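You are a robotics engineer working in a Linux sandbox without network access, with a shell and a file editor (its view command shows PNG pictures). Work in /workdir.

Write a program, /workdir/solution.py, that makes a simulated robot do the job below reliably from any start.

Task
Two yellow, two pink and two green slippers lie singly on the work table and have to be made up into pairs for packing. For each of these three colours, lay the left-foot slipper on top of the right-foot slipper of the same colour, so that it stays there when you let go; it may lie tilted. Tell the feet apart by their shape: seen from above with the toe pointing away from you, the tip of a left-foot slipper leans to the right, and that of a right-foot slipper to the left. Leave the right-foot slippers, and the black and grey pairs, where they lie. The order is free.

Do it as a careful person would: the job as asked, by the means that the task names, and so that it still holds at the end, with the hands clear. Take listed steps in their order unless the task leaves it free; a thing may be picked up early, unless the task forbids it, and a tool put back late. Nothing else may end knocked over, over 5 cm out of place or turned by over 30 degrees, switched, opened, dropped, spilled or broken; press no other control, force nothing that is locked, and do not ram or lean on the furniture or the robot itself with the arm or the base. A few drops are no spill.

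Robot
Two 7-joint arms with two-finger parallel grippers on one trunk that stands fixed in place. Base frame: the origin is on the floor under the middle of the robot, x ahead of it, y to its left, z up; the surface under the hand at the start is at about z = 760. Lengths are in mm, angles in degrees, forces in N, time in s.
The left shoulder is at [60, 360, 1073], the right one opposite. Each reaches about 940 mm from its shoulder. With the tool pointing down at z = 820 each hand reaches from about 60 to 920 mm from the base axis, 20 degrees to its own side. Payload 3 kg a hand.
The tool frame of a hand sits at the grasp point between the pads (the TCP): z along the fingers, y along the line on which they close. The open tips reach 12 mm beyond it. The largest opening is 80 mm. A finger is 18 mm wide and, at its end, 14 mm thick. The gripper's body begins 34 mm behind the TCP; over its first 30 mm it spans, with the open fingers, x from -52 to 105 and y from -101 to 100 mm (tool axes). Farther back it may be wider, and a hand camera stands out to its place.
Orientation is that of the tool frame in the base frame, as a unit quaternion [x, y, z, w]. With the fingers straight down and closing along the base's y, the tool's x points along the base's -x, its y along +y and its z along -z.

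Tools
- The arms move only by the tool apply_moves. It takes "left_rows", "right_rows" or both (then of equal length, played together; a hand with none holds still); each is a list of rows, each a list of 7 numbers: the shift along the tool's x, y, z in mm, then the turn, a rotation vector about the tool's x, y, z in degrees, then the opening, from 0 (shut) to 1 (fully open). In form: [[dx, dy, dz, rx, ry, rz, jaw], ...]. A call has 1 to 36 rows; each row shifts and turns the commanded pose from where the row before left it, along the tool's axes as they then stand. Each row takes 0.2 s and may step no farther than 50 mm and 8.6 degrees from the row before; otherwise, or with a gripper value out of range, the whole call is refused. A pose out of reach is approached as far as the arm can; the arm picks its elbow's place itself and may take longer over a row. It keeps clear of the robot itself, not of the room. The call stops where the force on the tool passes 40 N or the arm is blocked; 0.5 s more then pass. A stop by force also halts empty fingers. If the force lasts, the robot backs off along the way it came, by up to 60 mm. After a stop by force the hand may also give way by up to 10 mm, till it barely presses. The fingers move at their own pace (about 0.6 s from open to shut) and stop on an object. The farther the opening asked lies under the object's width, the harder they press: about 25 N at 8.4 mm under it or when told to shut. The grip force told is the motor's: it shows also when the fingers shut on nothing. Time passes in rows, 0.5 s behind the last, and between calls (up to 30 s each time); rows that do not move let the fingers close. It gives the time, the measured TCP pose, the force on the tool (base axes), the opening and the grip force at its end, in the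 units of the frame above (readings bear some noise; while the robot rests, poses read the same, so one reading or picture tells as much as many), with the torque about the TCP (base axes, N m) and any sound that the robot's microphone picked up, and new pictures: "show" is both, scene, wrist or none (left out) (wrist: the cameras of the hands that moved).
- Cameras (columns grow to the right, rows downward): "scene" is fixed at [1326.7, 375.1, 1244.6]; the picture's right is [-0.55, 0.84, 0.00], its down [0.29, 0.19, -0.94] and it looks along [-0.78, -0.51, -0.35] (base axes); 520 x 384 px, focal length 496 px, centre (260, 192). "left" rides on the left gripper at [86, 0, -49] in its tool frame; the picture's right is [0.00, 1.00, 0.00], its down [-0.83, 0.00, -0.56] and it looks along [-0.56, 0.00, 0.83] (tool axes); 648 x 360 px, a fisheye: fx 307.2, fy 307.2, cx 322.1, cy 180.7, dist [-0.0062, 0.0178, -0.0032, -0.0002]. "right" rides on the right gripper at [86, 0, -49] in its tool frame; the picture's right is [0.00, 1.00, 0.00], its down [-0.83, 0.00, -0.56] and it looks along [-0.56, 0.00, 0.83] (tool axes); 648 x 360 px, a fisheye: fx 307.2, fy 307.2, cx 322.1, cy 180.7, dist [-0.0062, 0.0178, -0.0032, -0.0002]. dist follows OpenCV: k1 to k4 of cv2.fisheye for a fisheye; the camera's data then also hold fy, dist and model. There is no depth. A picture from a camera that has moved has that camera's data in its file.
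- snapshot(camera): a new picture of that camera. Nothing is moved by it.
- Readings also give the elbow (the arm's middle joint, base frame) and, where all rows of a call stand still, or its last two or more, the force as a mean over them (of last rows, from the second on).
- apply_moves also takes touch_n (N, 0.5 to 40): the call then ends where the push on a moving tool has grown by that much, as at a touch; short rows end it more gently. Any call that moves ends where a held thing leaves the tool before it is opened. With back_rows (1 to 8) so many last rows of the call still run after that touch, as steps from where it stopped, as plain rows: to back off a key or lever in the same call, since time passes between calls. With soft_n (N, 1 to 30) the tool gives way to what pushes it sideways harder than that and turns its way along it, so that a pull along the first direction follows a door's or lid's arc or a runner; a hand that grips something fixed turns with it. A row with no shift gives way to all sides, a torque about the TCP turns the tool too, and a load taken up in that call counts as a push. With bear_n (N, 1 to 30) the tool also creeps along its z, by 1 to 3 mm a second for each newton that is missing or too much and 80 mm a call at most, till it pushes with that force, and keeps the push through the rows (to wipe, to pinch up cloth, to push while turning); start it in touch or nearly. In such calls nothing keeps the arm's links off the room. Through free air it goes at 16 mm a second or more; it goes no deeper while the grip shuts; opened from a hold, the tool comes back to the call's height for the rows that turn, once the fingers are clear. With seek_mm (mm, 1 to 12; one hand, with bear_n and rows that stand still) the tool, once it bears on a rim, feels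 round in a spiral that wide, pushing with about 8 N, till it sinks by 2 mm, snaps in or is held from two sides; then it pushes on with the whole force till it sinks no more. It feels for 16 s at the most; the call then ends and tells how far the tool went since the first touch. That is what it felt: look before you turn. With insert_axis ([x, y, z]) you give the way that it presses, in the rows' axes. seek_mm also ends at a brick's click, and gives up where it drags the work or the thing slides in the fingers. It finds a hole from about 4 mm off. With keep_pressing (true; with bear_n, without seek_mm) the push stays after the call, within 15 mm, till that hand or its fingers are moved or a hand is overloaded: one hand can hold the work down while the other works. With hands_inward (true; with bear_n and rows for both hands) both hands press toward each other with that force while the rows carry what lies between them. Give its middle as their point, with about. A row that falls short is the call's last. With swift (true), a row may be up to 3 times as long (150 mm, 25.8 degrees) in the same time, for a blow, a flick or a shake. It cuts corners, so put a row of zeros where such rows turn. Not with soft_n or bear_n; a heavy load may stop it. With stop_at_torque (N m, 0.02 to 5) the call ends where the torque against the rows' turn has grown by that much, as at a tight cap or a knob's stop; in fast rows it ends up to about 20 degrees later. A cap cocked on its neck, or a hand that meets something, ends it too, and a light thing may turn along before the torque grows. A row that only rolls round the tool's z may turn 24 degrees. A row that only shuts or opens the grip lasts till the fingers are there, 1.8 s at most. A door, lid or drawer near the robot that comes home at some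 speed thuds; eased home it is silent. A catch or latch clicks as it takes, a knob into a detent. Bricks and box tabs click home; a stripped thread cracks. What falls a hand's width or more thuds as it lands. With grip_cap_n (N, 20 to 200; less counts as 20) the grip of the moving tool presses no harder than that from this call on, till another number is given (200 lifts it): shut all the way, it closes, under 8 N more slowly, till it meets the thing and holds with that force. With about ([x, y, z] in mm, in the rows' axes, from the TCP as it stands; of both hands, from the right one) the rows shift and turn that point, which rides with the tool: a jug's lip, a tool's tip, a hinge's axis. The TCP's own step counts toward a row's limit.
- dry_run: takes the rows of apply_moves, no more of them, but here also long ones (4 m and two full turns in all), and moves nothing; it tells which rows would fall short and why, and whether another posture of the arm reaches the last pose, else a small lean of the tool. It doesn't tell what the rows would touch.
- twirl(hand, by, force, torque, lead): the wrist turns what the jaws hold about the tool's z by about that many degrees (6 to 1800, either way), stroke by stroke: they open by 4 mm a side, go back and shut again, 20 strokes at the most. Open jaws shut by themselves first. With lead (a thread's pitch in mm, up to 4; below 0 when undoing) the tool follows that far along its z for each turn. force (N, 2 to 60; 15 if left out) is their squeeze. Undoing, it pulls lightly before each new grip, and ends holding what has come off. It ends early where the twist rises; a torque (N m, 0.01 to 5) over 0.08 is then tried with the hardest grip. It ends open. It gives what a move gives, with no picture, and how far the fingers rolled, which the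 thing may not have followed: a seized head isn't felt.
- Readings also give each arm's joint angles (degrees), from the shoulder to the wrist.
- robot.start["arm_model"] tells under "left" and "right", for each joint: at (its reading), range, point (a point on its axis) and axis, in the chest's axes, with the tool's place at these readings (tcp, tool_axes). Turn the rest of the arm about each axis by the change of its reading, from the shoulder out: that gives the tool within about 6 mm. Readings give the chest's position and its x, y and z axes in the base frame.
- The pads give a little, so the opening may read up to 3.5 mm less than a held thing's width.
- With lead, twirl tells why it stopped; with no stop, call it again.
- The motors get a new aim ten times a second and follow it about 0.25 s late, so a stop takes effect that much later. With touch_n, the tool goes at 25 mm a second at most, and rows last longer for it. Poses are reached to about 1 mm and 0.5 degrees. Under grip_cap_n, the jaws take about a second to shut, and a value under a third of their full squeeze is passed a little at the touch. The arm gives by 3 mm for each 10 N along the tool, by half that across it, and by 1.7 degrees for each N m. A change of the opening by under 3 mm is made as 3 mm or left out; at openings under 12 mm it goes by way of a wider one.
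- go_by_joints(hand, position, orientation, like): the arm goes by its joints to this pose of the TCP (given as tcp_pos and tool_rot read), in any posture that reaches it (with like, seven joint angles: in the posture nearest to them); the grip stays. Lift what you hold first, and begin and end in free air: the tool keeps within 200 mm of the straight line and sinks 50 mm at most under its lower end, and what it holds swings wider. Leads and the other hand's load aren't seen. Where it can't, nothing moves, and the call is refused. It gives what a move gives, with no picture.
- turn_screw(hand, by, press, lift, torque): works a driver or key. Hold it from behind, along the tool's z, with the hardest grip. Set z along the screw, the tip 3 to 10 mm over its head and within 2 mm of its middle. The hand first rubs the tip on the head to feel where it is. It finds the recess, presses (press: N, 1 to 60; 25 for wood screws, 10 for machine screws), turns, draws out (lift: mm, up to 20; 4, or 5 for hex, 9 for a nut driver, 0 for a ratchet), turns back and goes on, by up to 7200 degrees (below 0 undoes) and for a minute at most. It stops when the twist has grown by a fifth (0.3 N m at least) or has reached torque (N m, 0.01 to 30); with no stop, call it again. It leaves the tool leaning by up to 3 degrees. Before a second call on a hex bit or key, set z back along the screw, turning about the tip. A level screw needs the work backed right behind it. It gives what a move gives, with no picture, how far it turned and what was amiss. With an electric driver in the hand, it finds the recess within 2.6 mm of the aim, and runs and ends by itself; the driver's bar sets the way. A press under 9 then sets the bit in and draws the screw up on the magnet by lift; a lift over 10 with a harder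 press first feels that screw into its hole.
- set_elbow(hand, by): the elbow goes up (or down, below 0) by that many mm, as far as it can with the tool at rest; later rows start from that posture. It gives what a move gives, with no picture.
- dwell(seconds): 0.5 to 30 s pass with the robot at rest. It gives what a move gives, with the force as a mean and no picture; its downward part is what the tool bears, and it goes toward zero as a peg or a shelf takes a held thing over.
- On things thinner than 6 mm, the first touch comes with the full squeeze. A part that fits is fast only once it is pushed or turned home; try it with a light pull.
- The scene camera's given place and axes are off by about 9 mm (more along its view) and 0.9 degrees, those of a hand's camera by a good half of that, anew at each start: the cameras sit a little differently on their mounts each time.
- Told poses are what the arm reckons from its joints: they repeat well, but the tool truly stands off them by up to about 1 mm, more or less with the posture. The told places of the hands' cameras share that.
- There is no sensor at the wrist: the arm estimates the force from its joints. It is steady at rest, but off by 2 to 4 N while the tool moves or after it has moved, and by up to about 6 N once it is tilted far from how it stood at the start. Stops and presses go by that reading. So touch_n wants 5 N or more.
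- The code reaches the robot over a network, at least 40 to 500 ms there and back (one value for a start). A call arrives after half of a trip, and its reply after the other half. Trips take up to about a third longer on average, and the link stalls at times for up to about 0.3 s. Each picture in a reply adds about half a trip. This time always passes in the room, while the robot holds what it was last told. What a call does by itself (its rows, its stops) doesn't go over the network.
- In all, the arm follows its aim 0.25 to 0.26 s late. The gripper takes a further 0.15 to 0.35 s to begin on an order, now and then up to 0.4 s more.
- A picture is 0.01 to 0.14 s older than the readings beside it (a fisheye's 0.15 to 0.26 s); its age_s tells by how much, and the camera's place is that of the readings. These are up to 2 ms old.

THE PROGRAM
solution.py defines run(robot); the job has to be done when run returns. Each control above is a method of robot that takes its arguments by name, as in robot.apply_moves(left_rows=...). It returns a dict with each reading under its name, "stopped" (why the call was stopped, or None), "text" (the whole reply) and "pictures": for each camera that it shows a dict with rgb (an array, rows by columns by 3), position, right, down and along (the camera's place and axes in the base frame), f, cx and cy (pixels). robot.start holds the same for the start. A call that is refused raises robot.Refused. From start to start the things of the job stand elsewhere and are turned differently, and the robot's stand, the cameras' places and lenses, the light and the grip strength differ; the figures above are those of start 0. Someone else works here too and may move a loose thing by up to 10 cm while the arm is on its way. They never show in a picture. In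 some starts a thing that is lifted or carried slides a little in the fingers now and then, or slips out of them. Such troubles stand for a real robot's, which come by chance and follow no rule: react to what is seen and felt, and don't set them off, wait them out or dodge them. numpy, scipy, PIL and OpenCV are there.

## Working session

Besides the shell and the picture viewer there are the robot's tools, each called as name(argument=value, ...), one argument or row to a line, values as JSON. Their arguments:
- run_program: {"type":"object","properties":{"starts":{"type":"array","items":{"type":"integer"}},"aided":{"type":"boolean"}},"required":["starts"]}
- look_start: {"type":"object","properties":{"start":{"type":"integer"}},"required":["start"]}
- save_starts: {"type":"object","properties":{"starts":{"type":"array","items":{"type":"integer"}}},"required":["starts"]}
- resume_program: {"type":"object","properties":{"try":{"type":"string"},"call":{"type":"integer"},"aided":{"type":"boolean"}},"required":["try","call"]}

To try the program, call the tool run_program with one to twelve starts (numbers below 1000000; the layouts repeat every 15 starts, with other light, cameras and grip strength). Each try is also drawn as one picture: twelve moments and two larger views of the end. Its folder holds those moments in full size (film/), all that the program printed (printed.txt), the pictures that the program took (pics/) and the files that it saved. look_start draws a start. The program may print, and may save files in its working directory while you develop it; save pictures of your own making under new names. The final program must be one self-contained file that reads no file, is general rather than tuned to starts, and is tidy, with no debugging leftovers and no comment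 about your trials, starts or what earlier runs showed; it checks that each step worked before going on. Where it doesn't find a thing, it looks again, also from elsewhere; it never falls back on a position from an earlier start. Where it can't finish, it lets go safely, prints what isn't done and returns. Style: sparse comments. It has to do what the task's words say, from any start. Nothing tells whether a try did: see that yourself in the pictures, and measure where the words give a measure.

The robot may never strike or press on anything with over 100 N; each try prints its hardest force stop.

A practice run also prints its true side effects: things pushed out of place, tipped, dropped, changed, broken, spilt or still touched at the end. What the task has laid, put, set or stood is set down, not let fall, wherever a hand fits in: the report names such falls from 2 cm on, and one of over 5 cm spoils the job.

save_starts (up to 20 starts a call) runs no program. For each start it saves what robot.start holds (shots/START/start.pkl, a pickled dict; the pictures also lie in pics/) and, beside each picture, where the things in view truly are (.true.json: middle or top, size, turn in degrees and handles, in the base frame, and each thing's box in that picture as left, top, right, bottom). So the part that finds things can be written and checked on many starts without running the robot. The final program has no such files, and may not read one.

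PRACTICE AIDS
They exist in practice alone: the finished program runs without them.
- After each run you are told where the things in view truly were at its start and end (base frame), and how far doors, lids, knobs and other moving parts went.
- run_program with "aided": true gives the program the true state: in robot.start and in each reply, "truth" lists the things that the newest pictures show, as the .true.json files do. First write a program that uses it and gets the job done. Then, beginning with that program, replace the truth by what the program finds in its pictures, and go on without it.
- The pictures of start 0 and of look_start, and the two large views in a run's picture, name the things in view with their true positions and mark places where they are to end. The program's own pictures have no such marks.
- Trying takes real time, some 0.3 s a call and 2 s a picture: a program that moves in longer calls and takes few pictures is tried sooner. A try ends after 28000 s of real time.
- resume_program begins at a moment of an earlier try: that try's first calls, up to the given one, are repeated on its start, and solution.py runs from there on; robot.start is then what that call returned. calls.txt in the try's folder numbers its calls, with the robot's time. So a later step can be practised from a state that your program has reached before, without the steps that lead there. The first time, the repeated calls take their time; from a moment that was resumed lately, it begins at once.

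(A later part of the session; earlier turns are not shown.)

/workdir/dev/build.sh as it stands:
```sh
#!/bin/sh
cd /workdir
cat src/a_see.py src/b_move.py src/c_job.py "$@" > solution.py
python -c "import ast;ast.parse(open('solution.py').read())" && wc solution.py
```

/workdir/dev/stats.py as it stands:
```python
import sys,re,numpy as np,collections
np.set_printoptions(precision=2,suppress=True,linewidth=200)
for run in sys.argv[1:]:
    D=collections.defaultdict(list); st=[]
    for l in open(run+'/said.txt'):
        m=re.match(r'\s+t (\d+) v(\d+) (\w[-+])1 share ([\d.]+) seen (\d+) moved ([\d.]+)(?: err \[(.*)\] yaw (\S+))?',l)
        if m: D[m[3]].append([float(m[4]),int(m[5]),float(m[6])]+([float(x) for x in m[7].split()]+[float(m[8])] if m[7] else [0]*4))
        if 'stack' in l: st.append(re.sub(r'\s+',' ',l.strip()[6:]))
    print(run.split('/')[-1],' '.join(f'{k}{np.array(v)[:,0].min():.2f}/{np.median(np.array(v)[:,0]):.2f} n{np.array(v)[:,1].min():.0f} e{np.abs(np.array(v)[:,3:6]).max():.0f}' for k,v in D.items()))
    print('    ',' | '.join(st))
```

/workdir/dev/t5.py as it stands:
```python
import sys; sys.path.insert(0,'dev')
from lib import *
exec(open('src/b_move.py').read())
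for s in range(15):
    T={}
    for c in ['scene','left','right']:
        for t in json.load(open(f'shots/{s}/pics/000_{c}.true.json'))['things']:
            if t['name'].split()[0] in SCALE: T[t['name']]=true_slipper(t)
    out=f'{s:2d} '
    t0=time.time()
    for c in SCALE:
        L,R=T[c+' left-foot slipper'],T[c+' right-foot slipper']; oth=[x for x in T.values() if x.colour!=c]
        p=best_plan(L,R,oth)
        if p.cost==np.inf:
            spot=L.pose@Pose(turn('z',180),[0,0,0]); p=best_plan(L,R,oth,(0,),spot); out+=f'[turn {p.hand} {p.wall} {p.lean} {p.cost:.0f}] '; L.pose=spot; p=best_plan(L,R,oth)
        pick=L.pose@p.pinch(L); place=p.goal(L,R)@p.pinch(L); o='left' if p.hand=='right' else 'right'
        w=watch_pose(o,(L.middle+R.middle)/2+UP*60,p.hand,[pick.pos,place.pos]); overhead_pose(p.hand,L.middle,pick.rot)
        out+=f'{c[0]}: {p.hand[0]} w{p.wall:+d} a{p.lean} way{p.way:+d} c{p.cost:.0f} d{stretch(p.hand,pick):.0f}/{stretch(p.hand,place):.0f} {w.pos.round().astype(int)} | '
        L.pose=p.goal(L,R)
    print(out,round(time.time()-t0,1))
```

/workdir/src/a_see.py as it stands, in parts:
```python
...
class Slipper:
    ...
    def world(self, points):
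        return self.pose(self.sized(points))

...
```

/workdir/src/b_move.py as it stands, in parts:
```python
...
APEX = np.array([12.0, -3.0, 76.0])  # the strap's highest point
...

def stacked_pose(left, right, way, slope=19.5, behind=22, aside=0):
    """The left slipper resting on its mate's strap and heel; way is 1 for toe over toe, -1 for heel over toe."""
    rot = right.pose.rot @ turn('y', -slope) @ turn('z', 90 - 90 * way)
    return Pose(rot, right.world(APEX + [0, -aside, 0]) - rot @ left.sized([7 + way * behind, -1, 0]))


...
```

run_program(
  starts=[9,6,11,0],
  aided=true,
)

```text
start 9: the program ran to its end; ended at 290 s after 169 calls; force stops 0; side effects: none; picture: runs/015_start9/film.png
truly, at the start (base frame, mm): yellow left-foot slipper middle [502.0, -209.0, 798.0], turned -92.0 degrees; yellow right-foot slipper middle [455.0, -309.0, 798.0], turned -96.0 degrees; pink left-foot slipper middle [456.0, 48.0, 796.0], turned -95.0 degrees; pink right-foot slipper middle [445.0, -77.0, 796.0], turned -95.0 degrees; green left-foot slipper middle [781.0, -139.0, 800.0], turned -95.0 degrees; green right-foot slipper middle [884.0, -309.0, 800.0], turned -85.0 degrees; loop tie middle [466.0, -512.0, 783.0]; loop tie middle [465.0, -511.0, 782.0]; loop tie middle [460.0, -516.0, 783.0]; loop tie middle [459.0, -521.0, 783.0]; loop tie middle [459.0, -523.0, 783.0]; loop tie middle [458.0, -527.0, 782.0]; loop tie middle [468.0, -505.0, 778.0]; loop tie middle [455.0, -530.0, 782.0]; loop tie middle [465.0, -500.0, 776.0]; black right-foot slipper middle [691.0, 107.0, 801.0], turned -179.0 degrees
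truly, at the end (base frame, mm): yellow left-foot slipper middle [435.0, -323.0, 864.0], turned -91.0 degrees; yellow right-foot slipper middle [455.0, -310.0, 798.0], turned -96.0 degrees; pink left-foot slipper middle [429.0, -56.0, 858.0], turned -99.0 degrees; pink right-foot slipper middle [445.0, -77.0, 796.0], turned -95.0 degrees; green left-foot slipper middle [861.0, -290.0, 869.0], turned -89.0 degrees; green right-foot slipper middle [884.0, -309.0, 800.0], turned -85.0 degrees; loop tie middle [465.0, -511.0, 782.0]; loop tie middle [466.0, -512.0, 783.0]; loop tie middle [460.0, -516.0, 783.0]; loop tie middle [468.0, -505.0, 778.0]; loop tie middle [465.0, -500.0, 776.0]; loop tie middle [459.0, -521.0, 783.0]; loop tie middle [459.0, -523.0, 783.0]; loop tie middle [458.0, -527.0, 782.0]; loop tie middle [455.0, -530.0, 782.0]; tie bundle middle [457.0, -518.0, 772.0]
green right -1 30 1 0
yellow left 1 20 1 17
pink left -1 30 1 2
green pair: done
yellow pair: done
pink pair: done

start 6: the program ran to its end; ended at 340 s after 215 calls; force stops 0; side effects: none; picture: runs/015_start6/film.png
truly, at the start (base frame, mm): yellow left-foot slipper middle [441.0, -198.0, 798.0], turned -93.0 degrees; yellow right-foot slipper middle [391.0, -297.0, 798.0], turned -97.0 degrees; pink left-foot slipper middle [401.0, 60.0, 796.0], turned -96.0 degrees; pink right-foot slipper middle [387.0, -65.0, 796.0], turned -96.0 degrees; green left-foot slipper middle [722.0, -136.0, 800.0], turned -96.0 degrees; green right-foot slipper middle [747.0, -300.0, 800.0], turned 91.0 degrees; black right-foot slipper middle [638.0, 112.0, 801.0], turned 180.0 degrees; loop tie middle [396.0, -499.0, 782.0]; loop tie middle [396.0, -500.0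, 783.0]; loop tie middle [396.0, -487.0, 776.0]; loop tie middle [398.0, -493.0, 778.0]; loop tie middle [391.0, -504.0, 783.0]; loop tie middle [389.0, -508.0, 783.0]; loop tie middle [389.0, -510.0, 783.0]; loop tie middle [388.0, -514.0, 782.0]; loop tie middle [384.0, -518.0, 782.0]
truly, at the end (base frame, mm): yellow left-foot slipper middle [381.0, -311.0, 867.0], turned 87.0 degrees; yellow right-foot slipper middle [391.0, -297.0, 798.0], turned -97.0 degrees; pink left-foot slipper middle [371.0, -45.0, 858.0], turned -99.0 degrees; pink right-foot slipper middle [387.0, -65.0, 796.0], turned -96.0 degrees; green left-foot slipper middle [756.0, -320.0, 873.0], turned -93.0 degrees; green right-foot slipper middle [746.0, -300.0, 800.0], turned 91.0 degrees; loop tie middle [396.0, -499.0, 782.0]; loop tie middle [396.0, -500.0, 783.0]; loop tie middle [398.0, -493.0, 778.0]; loop tie middle [391.0, -504.0, 783.0]; loop tie middle [396.0, -487.0, 776.0]; loop tie middle [389.0, -508.0, 783.0]; loop tie middle [389.0, -510.0, 783.0]; loop tie middle [388.0, -514.0, 782.0]; loop tie middle [384.0, -518.0, 782.0]; clear plastic bag middle [401.0, -523.0, 777.0]
green right -1 30 -1 0
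a green slipper has been moved
green right -1 30 -1 0
yellow right 1 30 -1 20
pink left -1 30 1 3
green pair: done
yellow pair: done
pink pair: done

start 11: the program ran to its end; ended at 363 s after 206 calls; force stops 0; side effects: none; picture: runs/015_start11/film.png
truly, at the start (base frame, mm): yellow left-foot slipper middle [474.0, -215.0, 798.0], turned -93.0 degrees; yellow right-foot slipper middle [424.0, -314.0, 798.0], turned -97.0 degrees; pink left-foot slipper middle [432.0, 44.0, 796.0], turned -96.0 degrees; pink right-foot slipper middle [419.0, -82.0, 796.0], turned -96.0 degrees; green left-foot slipper middle [754.0, -149.0, 800.0], turned -96.0 degrees; green right-foot slipper middle [827.0, -324.0, 800.0], turned 95.0 degrees; black left-foot slipper middle [668.0, 210.0, 832.0], turned 0.0 degrees; black right-foot slipper middle [668.0, 98.0, 801.0], turned -180.0 degrees; grey left-foot slipper middle [824.0, 172.0, 829.0], turned -9.0 degrees; loop tie middle [431.0, -516.0, 782.0]; loop tie middle [431.0, -517.0, 783.0]; loop tie middle [426.0, -521.0, 783.0]; loop tie middle [431.0, -504.0, 776.0]; loop tie middle [434.0, -509.0, 778.0]; loop tie middle [425.0, -525.0, 783.0]; loop tie middle [425.0, -527.0, 783.0]
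truly, at the end (base frame, mm): yellow left-foot slipper middle [412.0, -329.0, 866.0], turned 84.0 degrees; yellow right-foot slipper middle [425.0, -314.0, 798.0], turned -97.0 degrees; pink left-foot slipper middle [402.0, -60.0, 858.0], turned -100.0 degrees; pink right-foot slipper middle [419.0, -82.0, 796.0], turned -96.0 degrees; green left-foot slipper middle [836.0, -344.0, 874.0], turned -88.0 degrees; green right-foot slipper middle [827.0, -324.0, 800.0], turned 95.0 degrees; loop tie middle [431.0, -516.0, 782.0]; loop tie middle [431.0, -517.0, 783.0]; loop tie middle [426.0, -521.0, 783.0]; loop tie middle [434.0, -509.0, 778.0]; loop tie middle [431.0, -504.0, 776.0]; loop tie middle [425.0, -525.0, 783.0]; loop tie middle [425.0, -527.0, 783.0]; loop tie middle [424.0, -531.0, 782.0]; loop tie middle [420.0, -535.0, 782.0]; clear plastic bag middle [437.0, -540.0, 777.0]
green right -1 30 -1 0
yellow left 1 10 1 17
a yellow slipper has been moved
yellow right 1 30 -1 14
pink left -1 30 1 2
green pair: done
yellow pair: done
pink pair: done

start 0: the program ran to its end; ended at 440 s after 244 calls; force stops 0; side effects: none; picture: runs/015_start0/film.png
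truly, at the start (base frame, mm): yellow left-foot slipper middle [512.0, -94.0, 798.0], turned -86.0 degrees; yellow right-foot slipper middle [475.0, -198.0, 798.0], turned -90.0 degrees; pink left-foot slipper middle [440.0, 158.0, 796.0], turned -89.0 degrees; pink right-foot slipper middle [410.0, 42.0, 796.0], turned -86.0 degrees; green left-foot slipper middle [783.0, 4.0, 800.0], turned -89.0 degrees; green right-foot slipper middle [832.0, -167.0, 800.0], turned -94.0 degrees; loop tie middle [505.0, -398.0, 782.0]; loop tie middle [505.0, -399.0, 783.0]; loop tie middle [501.0, -404.0, 783.0]; loop tie middle [507.0, -391.0, 778.0]; loop tie middle [503.0, -386.0, 776.0]; loop tie middle [499.0, -408.0, 783.0]; loop tie middle [500.0, -410.0, 783.0]; loop tie middle [499.0, -414.0, 782.0]; loop tie middle [496.0, -418.0, 782.0]; clear plastic bag middle [513.0, -421.0, 777.0]
truly, at the end (base frame, mm): yellow left-foot slipper middle [455.0, -212.0, 864.0], turned -87.0 degrees; yellow right-foot slipper middle [475.0, -199.0, 798.0], turned -90.0 degrees; pink left-foot slipper middle [391.0, 58.0, 858.0], turned -90.0 degrees; pink right-foot slipper middle [411.0, 42.0, 796.0], turned -86.0 degrees; green left-foot slipper middle [809.0, -150.0, 868.0], turned -99.0 degrees; green right-foot slipper middle [833.0, -169.0, 800.0], turned -93.0 degrees; loop tie middle [499.0, -408.0, 783.0]; loop tie middle [501.0, -404.0, 783.0]; loop tie middle [500.0, -410.0, 783.0]; loop tie middle [499.0, -414.0, 782.0]; loop tie middle [505.0, -399.0, 783.0]; loop tie middle [496.0, -418.0, 782.0]; loop tie middle [505.0, -398.0, 782.0]; loop tie middle [507.0, -391.0, 778.0]; loop tie middle [503.0, -386.0, 776.0]; clear plastic bag middle [513.0, -421.0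, 777.0]
green right -1 30 1 0
a green slipper has been moved
green right -1 40 1 1
green right -1 30 1 4
yellow left 1 30 1 14
pink right -1 30 1 12
green pair: done
yellow pair: done
pink pair: done
```

```bash
cd /workdir && python dev/stats.py runs/015_start*; head -64 runs/015_start0/said.txt | cut -c1-125
```

```text
015_start0 g+0.75/0.82 n162 e2 g-0.73/0.84 n76 e2 y+0.83/0.87 n138 e3 y-0.85/0.90 n145 e2 p-0.53/0.81 n144 e3 p+0.60/0.79 n119 e2
     [-17.4 25.3 100.4] [ -2.8 -20.2 -12. ] | [-22. 17. 99.6] [ -3.1 -19.7 -5.4] | [-17.4 -13.4 97.4] [ 0.9 -19. 7.5] | [-15. 17. 90.6] [ -1.4 -18.7 -6.3]
015_start11 g+0.76/0.84 n198 e4 g-0.79/0.84 n202 e2 y+0.80/0.86 n132 e2 y-0.80/0.89 n48 e2 p+0.81/0.89 n159 e2 p-0.72/0.90 n169 e1
     [ -4.2 20.6 104.4] [179.9 21.4 6.8] | [ -6.5 -17.3 98.9] [179.6 20.7 -6. ] | [-16.8 19.2 90.3] [ -1.2 -19.1 -7.6]
015_start6 g+0.74/0.81 n215 e3 g-0.75/0.77 n159 e2 y+0.66/0.83 n154 e4 y-0.80/0.87 n30 e2 p+0.81/0.89 n180 e2 p-0.63/0.77 n109 e1
     [ -6. 20.1 103.5] [178.8 20.6 6.2] | [ -3.8 -14. 100.4] [-177.8 21.4 -6. ] | [-16.7 17.3 90.1] [ -0.5 -19.3 -6.7]
015_start9 g+0.81/0.83 n159 e3 g-0.82/0.84 n207 e2 y+0.85/0.91 n129 e2 y-0.88/0.92 n142 e2 p+0.85/0.91 n143 e3 p-0.76/0.89 n159 e2
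     [-17. 19.6 100.8] [ -1.9 -18.2 -5.4] | [-16.8 -13.5 97.1] [ 3.3 -19.3 5.3] | [-15.7 19.4 90.3] [ -1.5 -19.1 -7.2]
green right -1 30 1 0
   t 58 v7 g+1 share 0.83 seen 348 moved 1.2 err [-1.1 -1.1 -0.5] yaw 0.1 tilt 0.0/0.0
   t 58 v7 g-1 share 0.73 seen 305 moved 2.4 err [-0.3 -0.   0. ] yaw -1.0 tilt 0.0/0.0
   t 67 v9 g+1 share 0.82 seen 287 moved 64.1 err [-0.6 -0.7 -0.5] yaw 0.0 tilt 0.0/0.0
   t 67 v9 g-1 share 0.82 seen 196 moved 1.5 err [-0.3 -0.3  0.1] yaw -0.5 tilt 0.0/0.0
a green slipper has been moved
   t 113 v11 g+1 share 0.83 seen 627 moved 1.0 err [-0.5 -1.5 -0.5] yaw -0.1 tilt 0.0/0.0
   t 113 v11 g-1 share 0.84 seen 680 moved 1.3 err [-0.4 -1.4  0.2] yaw -0.6 tilt 0.0/0.0
   t 113 v11 y+1 share 0.84 seen 559 moved 0.5 err [-1.5 -0.9  0.3] yaw -0.1 tilt 0.0/0.0
   t 113 v11 y-1 share 0.85 seen 601 moved 0.4 err [-1.8 -1.9  0.6] yaw -0.4 tilt 0.0/0.0
   t 113 v11 p-1 share 0.83 seen 597 moved 0.3 err [-1.  -2.1 -0.1] yaw 0.1 tilt 0.0/0.0
   t 113 v11 p+1 share 0.75 seen 599 moved 0.3 err [-0.6 -1.9 -0.4] yaw 0.0 tilt 0.0/0.0
green right -1 40 1 1
   t 125 v18 g+1 share 0.88 seen 339 moved 1.4 err [-0.9 -0.9 -0.3] yaw 0.2 tilt 0.0/0.0
   t 125 v18 g-1 share 0.75 seen 294 moved 1.6 err [-0.3 -0.3  0.2] yaw -0.3 tilt 0.0/0.0
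   t 133 v20 g+1 share 0.82 seen 267 moved 1.0 err [-1.8 -0.8 -0.6] yaw 0.1 tilt 0.0/0.0
   t 133 v20 g-1 share 0.79 seen 161 moved 0.9 err [-1.1 -0.7  0. ] yaw -0.3 tilt 0.0/0.0
   t 139 v22 g+1 share 0.75 seen 252 moved 0.5 err [-1.5 -1.  -0.8] yaw 0.1 tilt 0.1/0.0
   t 139 v22 g-1 share 0.81 seen 137 moved 0.5 err [-1.2 -0.7 -0.1] yaw -0.5 tilt 0.0/0.0
   t 150 v24 g+1 share 0.84 seen 249 moved 4.4 err [-0.8 -1.8 -0.9] yaw 2.6 tilt 0.3/1.0
   t 150 v24 g-1 share 0.83 seen 211 moved 1.4 err [-1.2 -0.3  0.1] yaw -0.9 tilt 0.0/0.0
   off 3.1 128.7 34.9 0.30
   t 162 v27 g+1 share 0.82 seen 235 moved 1.3 err [-1.8 -1.9 -1.1] yaw 3.0 tilt 19.1/20.0
   t 162 v27 g-1 share 0.84 seen 236 moved 1.8 err [-0.4 -1.5  0. ] yaw -0.8 tilt 0.0/0.0
   off 3.7 0.59 15.3 0.30
   t 167 stop: stopped in row 6 (right hand): the force on the tool changed by as much as was asked; the commanded pose now l
   t 168 v30 g+1 share 0.82 seen 195 moved 2.6 err [-2.1 -2.4 -0. ] yaw 2.4 tilt 19.5/20.0
   t 168 v30 g-1 share 0.86 seen 215 moved 0.5 err [-1.5 -1.1  0.2] yaw -0.7 tilt 0.0/0.0
   off 1.6 0.89 2.8 0.30
   t 181 v33 g+1 share 0.77 seen 326 moved 17.2 err [-1.9 -2.3 -0.8] yaw 5.6 tilt 23.4/25.0
   t 181 v33 g-1 share 0.86 seen 220 moved 1.4 err [-2.  -2.1  0. ] yaw -0.6 tilt 0.0/0.0
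   stack [-17.4  25.3 100.4] [ -2.8 -20.2 -12. ]
green right -1 30 1 4
   t 195 v36 g+1 share 0.79 seen 234 moved 1.9 err [-2.3 -1.5 -1.3] yaw 5.4 tilt 24.2/25.0
   t 195 v36 g-1 share 0.84 seen 118 moved 1.3 err [-1.1 -1.9 -0. ] yaw -0.3 tilt 0.0/0.0
   t 203 v38 g+1 share 0.78 seen 190 moved 2.9 err [-2.3 -0.5 -1.8] yaw 5.5 tilt 25.3/25.0
   t 203 v38 g-1 share 0.89 seen 87 moved 0.9 err [-0.6 -2.1 -0.1] yaw -0.5 tilt 0.0/0.0
   t 209 v40 g+1 share 0.75 seen 162 moved 1.3 err [-2.1 -0.6 -2.4] yaw 5.7 tilt 25.7/25.0
   t 209 v40 g-1 share 0.89 seen 76 moved 0.4 err [-0.3 -1.9 -0.1] yaw -0.6 tilt 0.0/0.0
   t 220 v42 g+1 share 0.88 seen 281 moved 11.2 err [-0.5 -0.4 -0.8] yaw 7.8 tilt 27.7/27.0
   t 220 v42 g-1 share 0.84 seen 281 moved 3.7 err [-0.7 -1.4  0.1] yaw -0.6 tilt 0.0/0.0
   off 13.6 5.3 44.4 0.31
   t 227 v45 g+1 share 0.86 seen 230 moved 2.9 err [-0.5 -2.3 -0.8] yaw 1.2 tilt 19.6/19.0
   t 227 v45 g-1 share 0.84 seen 265 moved 0.8 err [-0.6 -0.8  0.3] yaw -0.5 tilt 0.0/0.0
   off 5.9 0.57 14.8 0.31
   t 232 stop: stopped in row 6 (right hand): the force on the tool changed by as much as was asked; the commanded pose now l
   t 234 v48 g+1 share 0.84 seen 198 moved 2.9 err [-1.1 -0.7 -1.4] yaw 1.2 tilt 20.2/20.0
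   t 234 v48 g-1 share 0.85 seen 234 moved 0.6 err [-0.9 -1.3  0.4] yaw -0.5 tilt 0.0/0.0
   off 0.70 0.61 3.3 0.31
   t 246 v51 g+1 share 0.75 seen 353 moved 14.3 err [-1.4 -0.8 -0.5] yaw 2.4 tilt 20.4/21.0
   t 246 v51 g-1 share 0.88 seen 206 moved 1.5 err [-1.8 -1.2 -0. ] yaw -0.5 tilt 0.0/0.0
   stack [-22.   17.   99.6] [ -3.1 -19.7  -5.4]
yellow left 1 30 1 14
   t 264 v54 y+1 share 0.90 seen 239 moved 1.3 err [-0.9 -1.5  0.6] yaw 0.1 tilt 0.0/0.0
   t 264 v54 y-1 share 0.88 seen 236 moved 0.4 err [-1.5 -1.9  0.6] yaw -0.4 tilt 0.0/0.0
   t 272 v56 y+1 share 0.89 seen 197 moved 0.3 err [-1.1 -1.6  0.5] yaw 0.1 tilt 0.0/0.0
   t 272 v56 y-1 share 0.90 seen 215 moved 0.6 err [-1.4 -1.6  0.5] yaw -0.5 tilt 0.0/0.0
   t 278 v58 y+1 share 0.87 seen 138 moved 0.5 err [-1.1 -1.8  0.3] yaw 0.0 tilt 0.0/0.0
   t 278 v58 y-1 share 0.91 seen 145 moved 0.7 err [-1.6 -1.4  0.4] yaw -0.7 tilt 0.0/0.0
   t 289 v60 y+1 share 0.88 seen 183 moved 4.7 err [ 0.2 -2.6 -1. ] yaw -1.9 tilt 1.3/2.0
   t 289 v60 y-1 share 0.91 seen 279 moved 0.4 err [-1.6 -1.3  0.6] yaw -0.8 tilt 0.1/0.0
   off 33.2 113.4 41.8 0.29
   t 301 v63 y+1 share 0.83 seen 207 moved 2.6 err [-0.6 -3.2  0.2] yaw -0.6 tilt 19.2/19.0
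   t 301 v63 y-1 share 0.90 seen 215 moved 1.7 err [-1.2 -1.1  0.2] yaw -0.1 tilt 0.0/0.0
```

View /workdir/runs/015_start0/film.png

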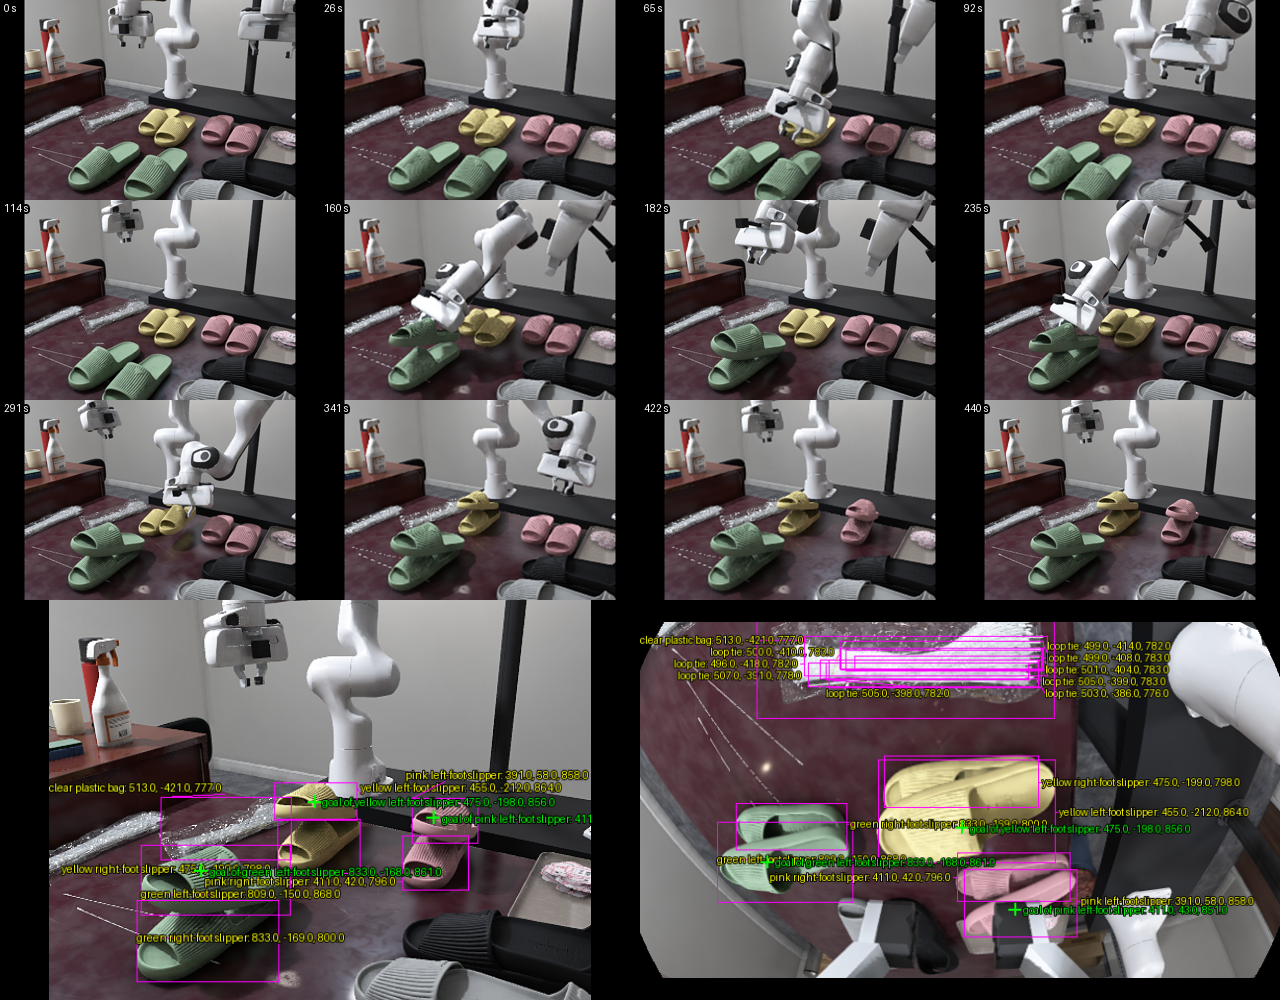

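```bash
cd /workdir && python - <<'EOF'
p='src/b_move.py'; s=open(p).read()
s=s.replace("def stacked_pose(left, right, way, slope=19.5, behind=22, aside=0):","def stacked_pose(left, right, way, slope=19.5, behind=13):").replace("right.world(APEX + [0, -aside, 0])","right.world(APEX)")
open(p,'w').write(s)
EOF
python dev/t5.py | cut -c1-200; dev/build.sh dev/tail.py
```

```text
 0 g: r w-1 a30 way+1 c0 d645/574 [ 749  253 1152] | y: l w+1 a30 way+1 c15 d492/509 [ 493 -421 1104] | p: r w-1 a30 way+1 c12 d499/346 [ 425  407 1126] |  1.1
 1 g: r w-1 a30 way+1 c0 d664/556 [ 774  307 1129] | y: r w+1 a30 way-1 c3 d415/290 [ 460  277 1198] | p: r w-1 a30 way+1 c1 d517/377 [ 420  442 1126] |  0.8
 2 g: r w-1 a30 way+1 c0 d549/441 [ 702  177 1129] | y: l w+1 a30 way-1 c4 d482/602 [ 407 -518 1127] | p: r w-1 a30 way+1 c3 d429/288 [ 367  355 1126] |  0.9
 3 g: r w-1 a30 way-1 c1 d571/626 [ 765  153 1152] | y: r w+1 a30 way-1 c3 d320/275 [ 458  142 1198] | p: l w-1 a30 way+1 c11 d343/384 [ 389 -368 1173] |  1.0
 4 g: r w-1 a30 way-1 c0 d606/651 [ 760  251 1129] | y: l w+1 a30 way+1 c14 d424/435 [ 429 -383 1104] | p: r w-1 a30 way+1 c1 d524/383 [ 398  443 1126] |  1.0
 5 g: r w-1 a30 way+1 c0 d625/561 [ 737  214 1129] | y: r w+1 a30 way-1 c5 d394/317 [ 455  251 1198] | p: r w-1 a30 way+1 c0 d529/389 [ 439  425 1126] |  1.3
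 6 g: r w-1 a30 way-1 c0 d537/580 [ 734   89 1129] | y: r w+1 a30 way-1 c21 d295/269 [ 416  124 1174] | p: l w-1 a30 way+1 c4 d338/382 [ 394 -374 1173] |  1.1
 7 [turn left -1 10 34] g: r w-1 a50 way-1 c6 d700/693 [ 765  374 1152] | y: l w+1 a30 way+1 c13 d413/436 [ 517 -329 1104] | p: r w-1 a30 way+1 c2 d542/401 [ 396  483 1126] |  0.9
 8 g: r w-1 a30 way+1 c10 d589/437 [ 726  167 1129] | y: l w+1 a10 way+1 c17 d496/516 [ 405 -477 1104] | p: r w-1 a30 way+1 c3 d423/281 [ 366  348 1126] |  0.8
 9 g: r w-1 a30 way+1 c0 d591/611 [ 716   95 1152] | y: l w+1 a20 way+1 c17 d580/591 [ 478 -534 1104] | p: l w-1 a30 way+1 c2 d382/421 [ 450 -386 1173] |  0.7
10 g: r w-1 a30 way+1 c0 d632/563 [ 779  268 1129] | y: r w+1 a30 way-1 c0 d384/336 [ 489  238 1198] | p: r w-1 a30 way+1 c0 d488/347 [ 411  409 1126] |  0.8
11 g: r w-1 a30 way-1 c0 d563/661 [ 732   98 1152] | y: l w+1 a10 way+1 c18 d575/582 [ 449 -539 1104] | p: l w-1 a30 way+1 c2 d368/411 [ 425 -391 1173] |  0.6
12 g: r w-1 a30 way+1 c0 d672/564 [ 776  323 1129] | y: l w+1 a30 way+1 c3 d452/542 [ 503 -421 1127] | p: r w-1 a30 way+1 c1 d525/385 [ 420  452 1126] |  0.9
13 g: r w-1 a30 way+1 c0 d671/548 [ 750  235 1129] | y: l w+1 a30 way+1 c2 d476/456 [ 521 -395 1104] | p: r w-1 a30 way+1 c1 d565/423 [ 482  441 1126] |  0.9
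14 g: r w-1 a50 way-1 c11 d627/693 [ 780  242 1129] | y: l w+1 a30 way+1 c15 d526/557 [ 558 -446 1104] | p: r w-1 a30 way+1 c2 d461/326 [ 438  366 1126] |  0.8
 1132  6039 50240 solution.py
```

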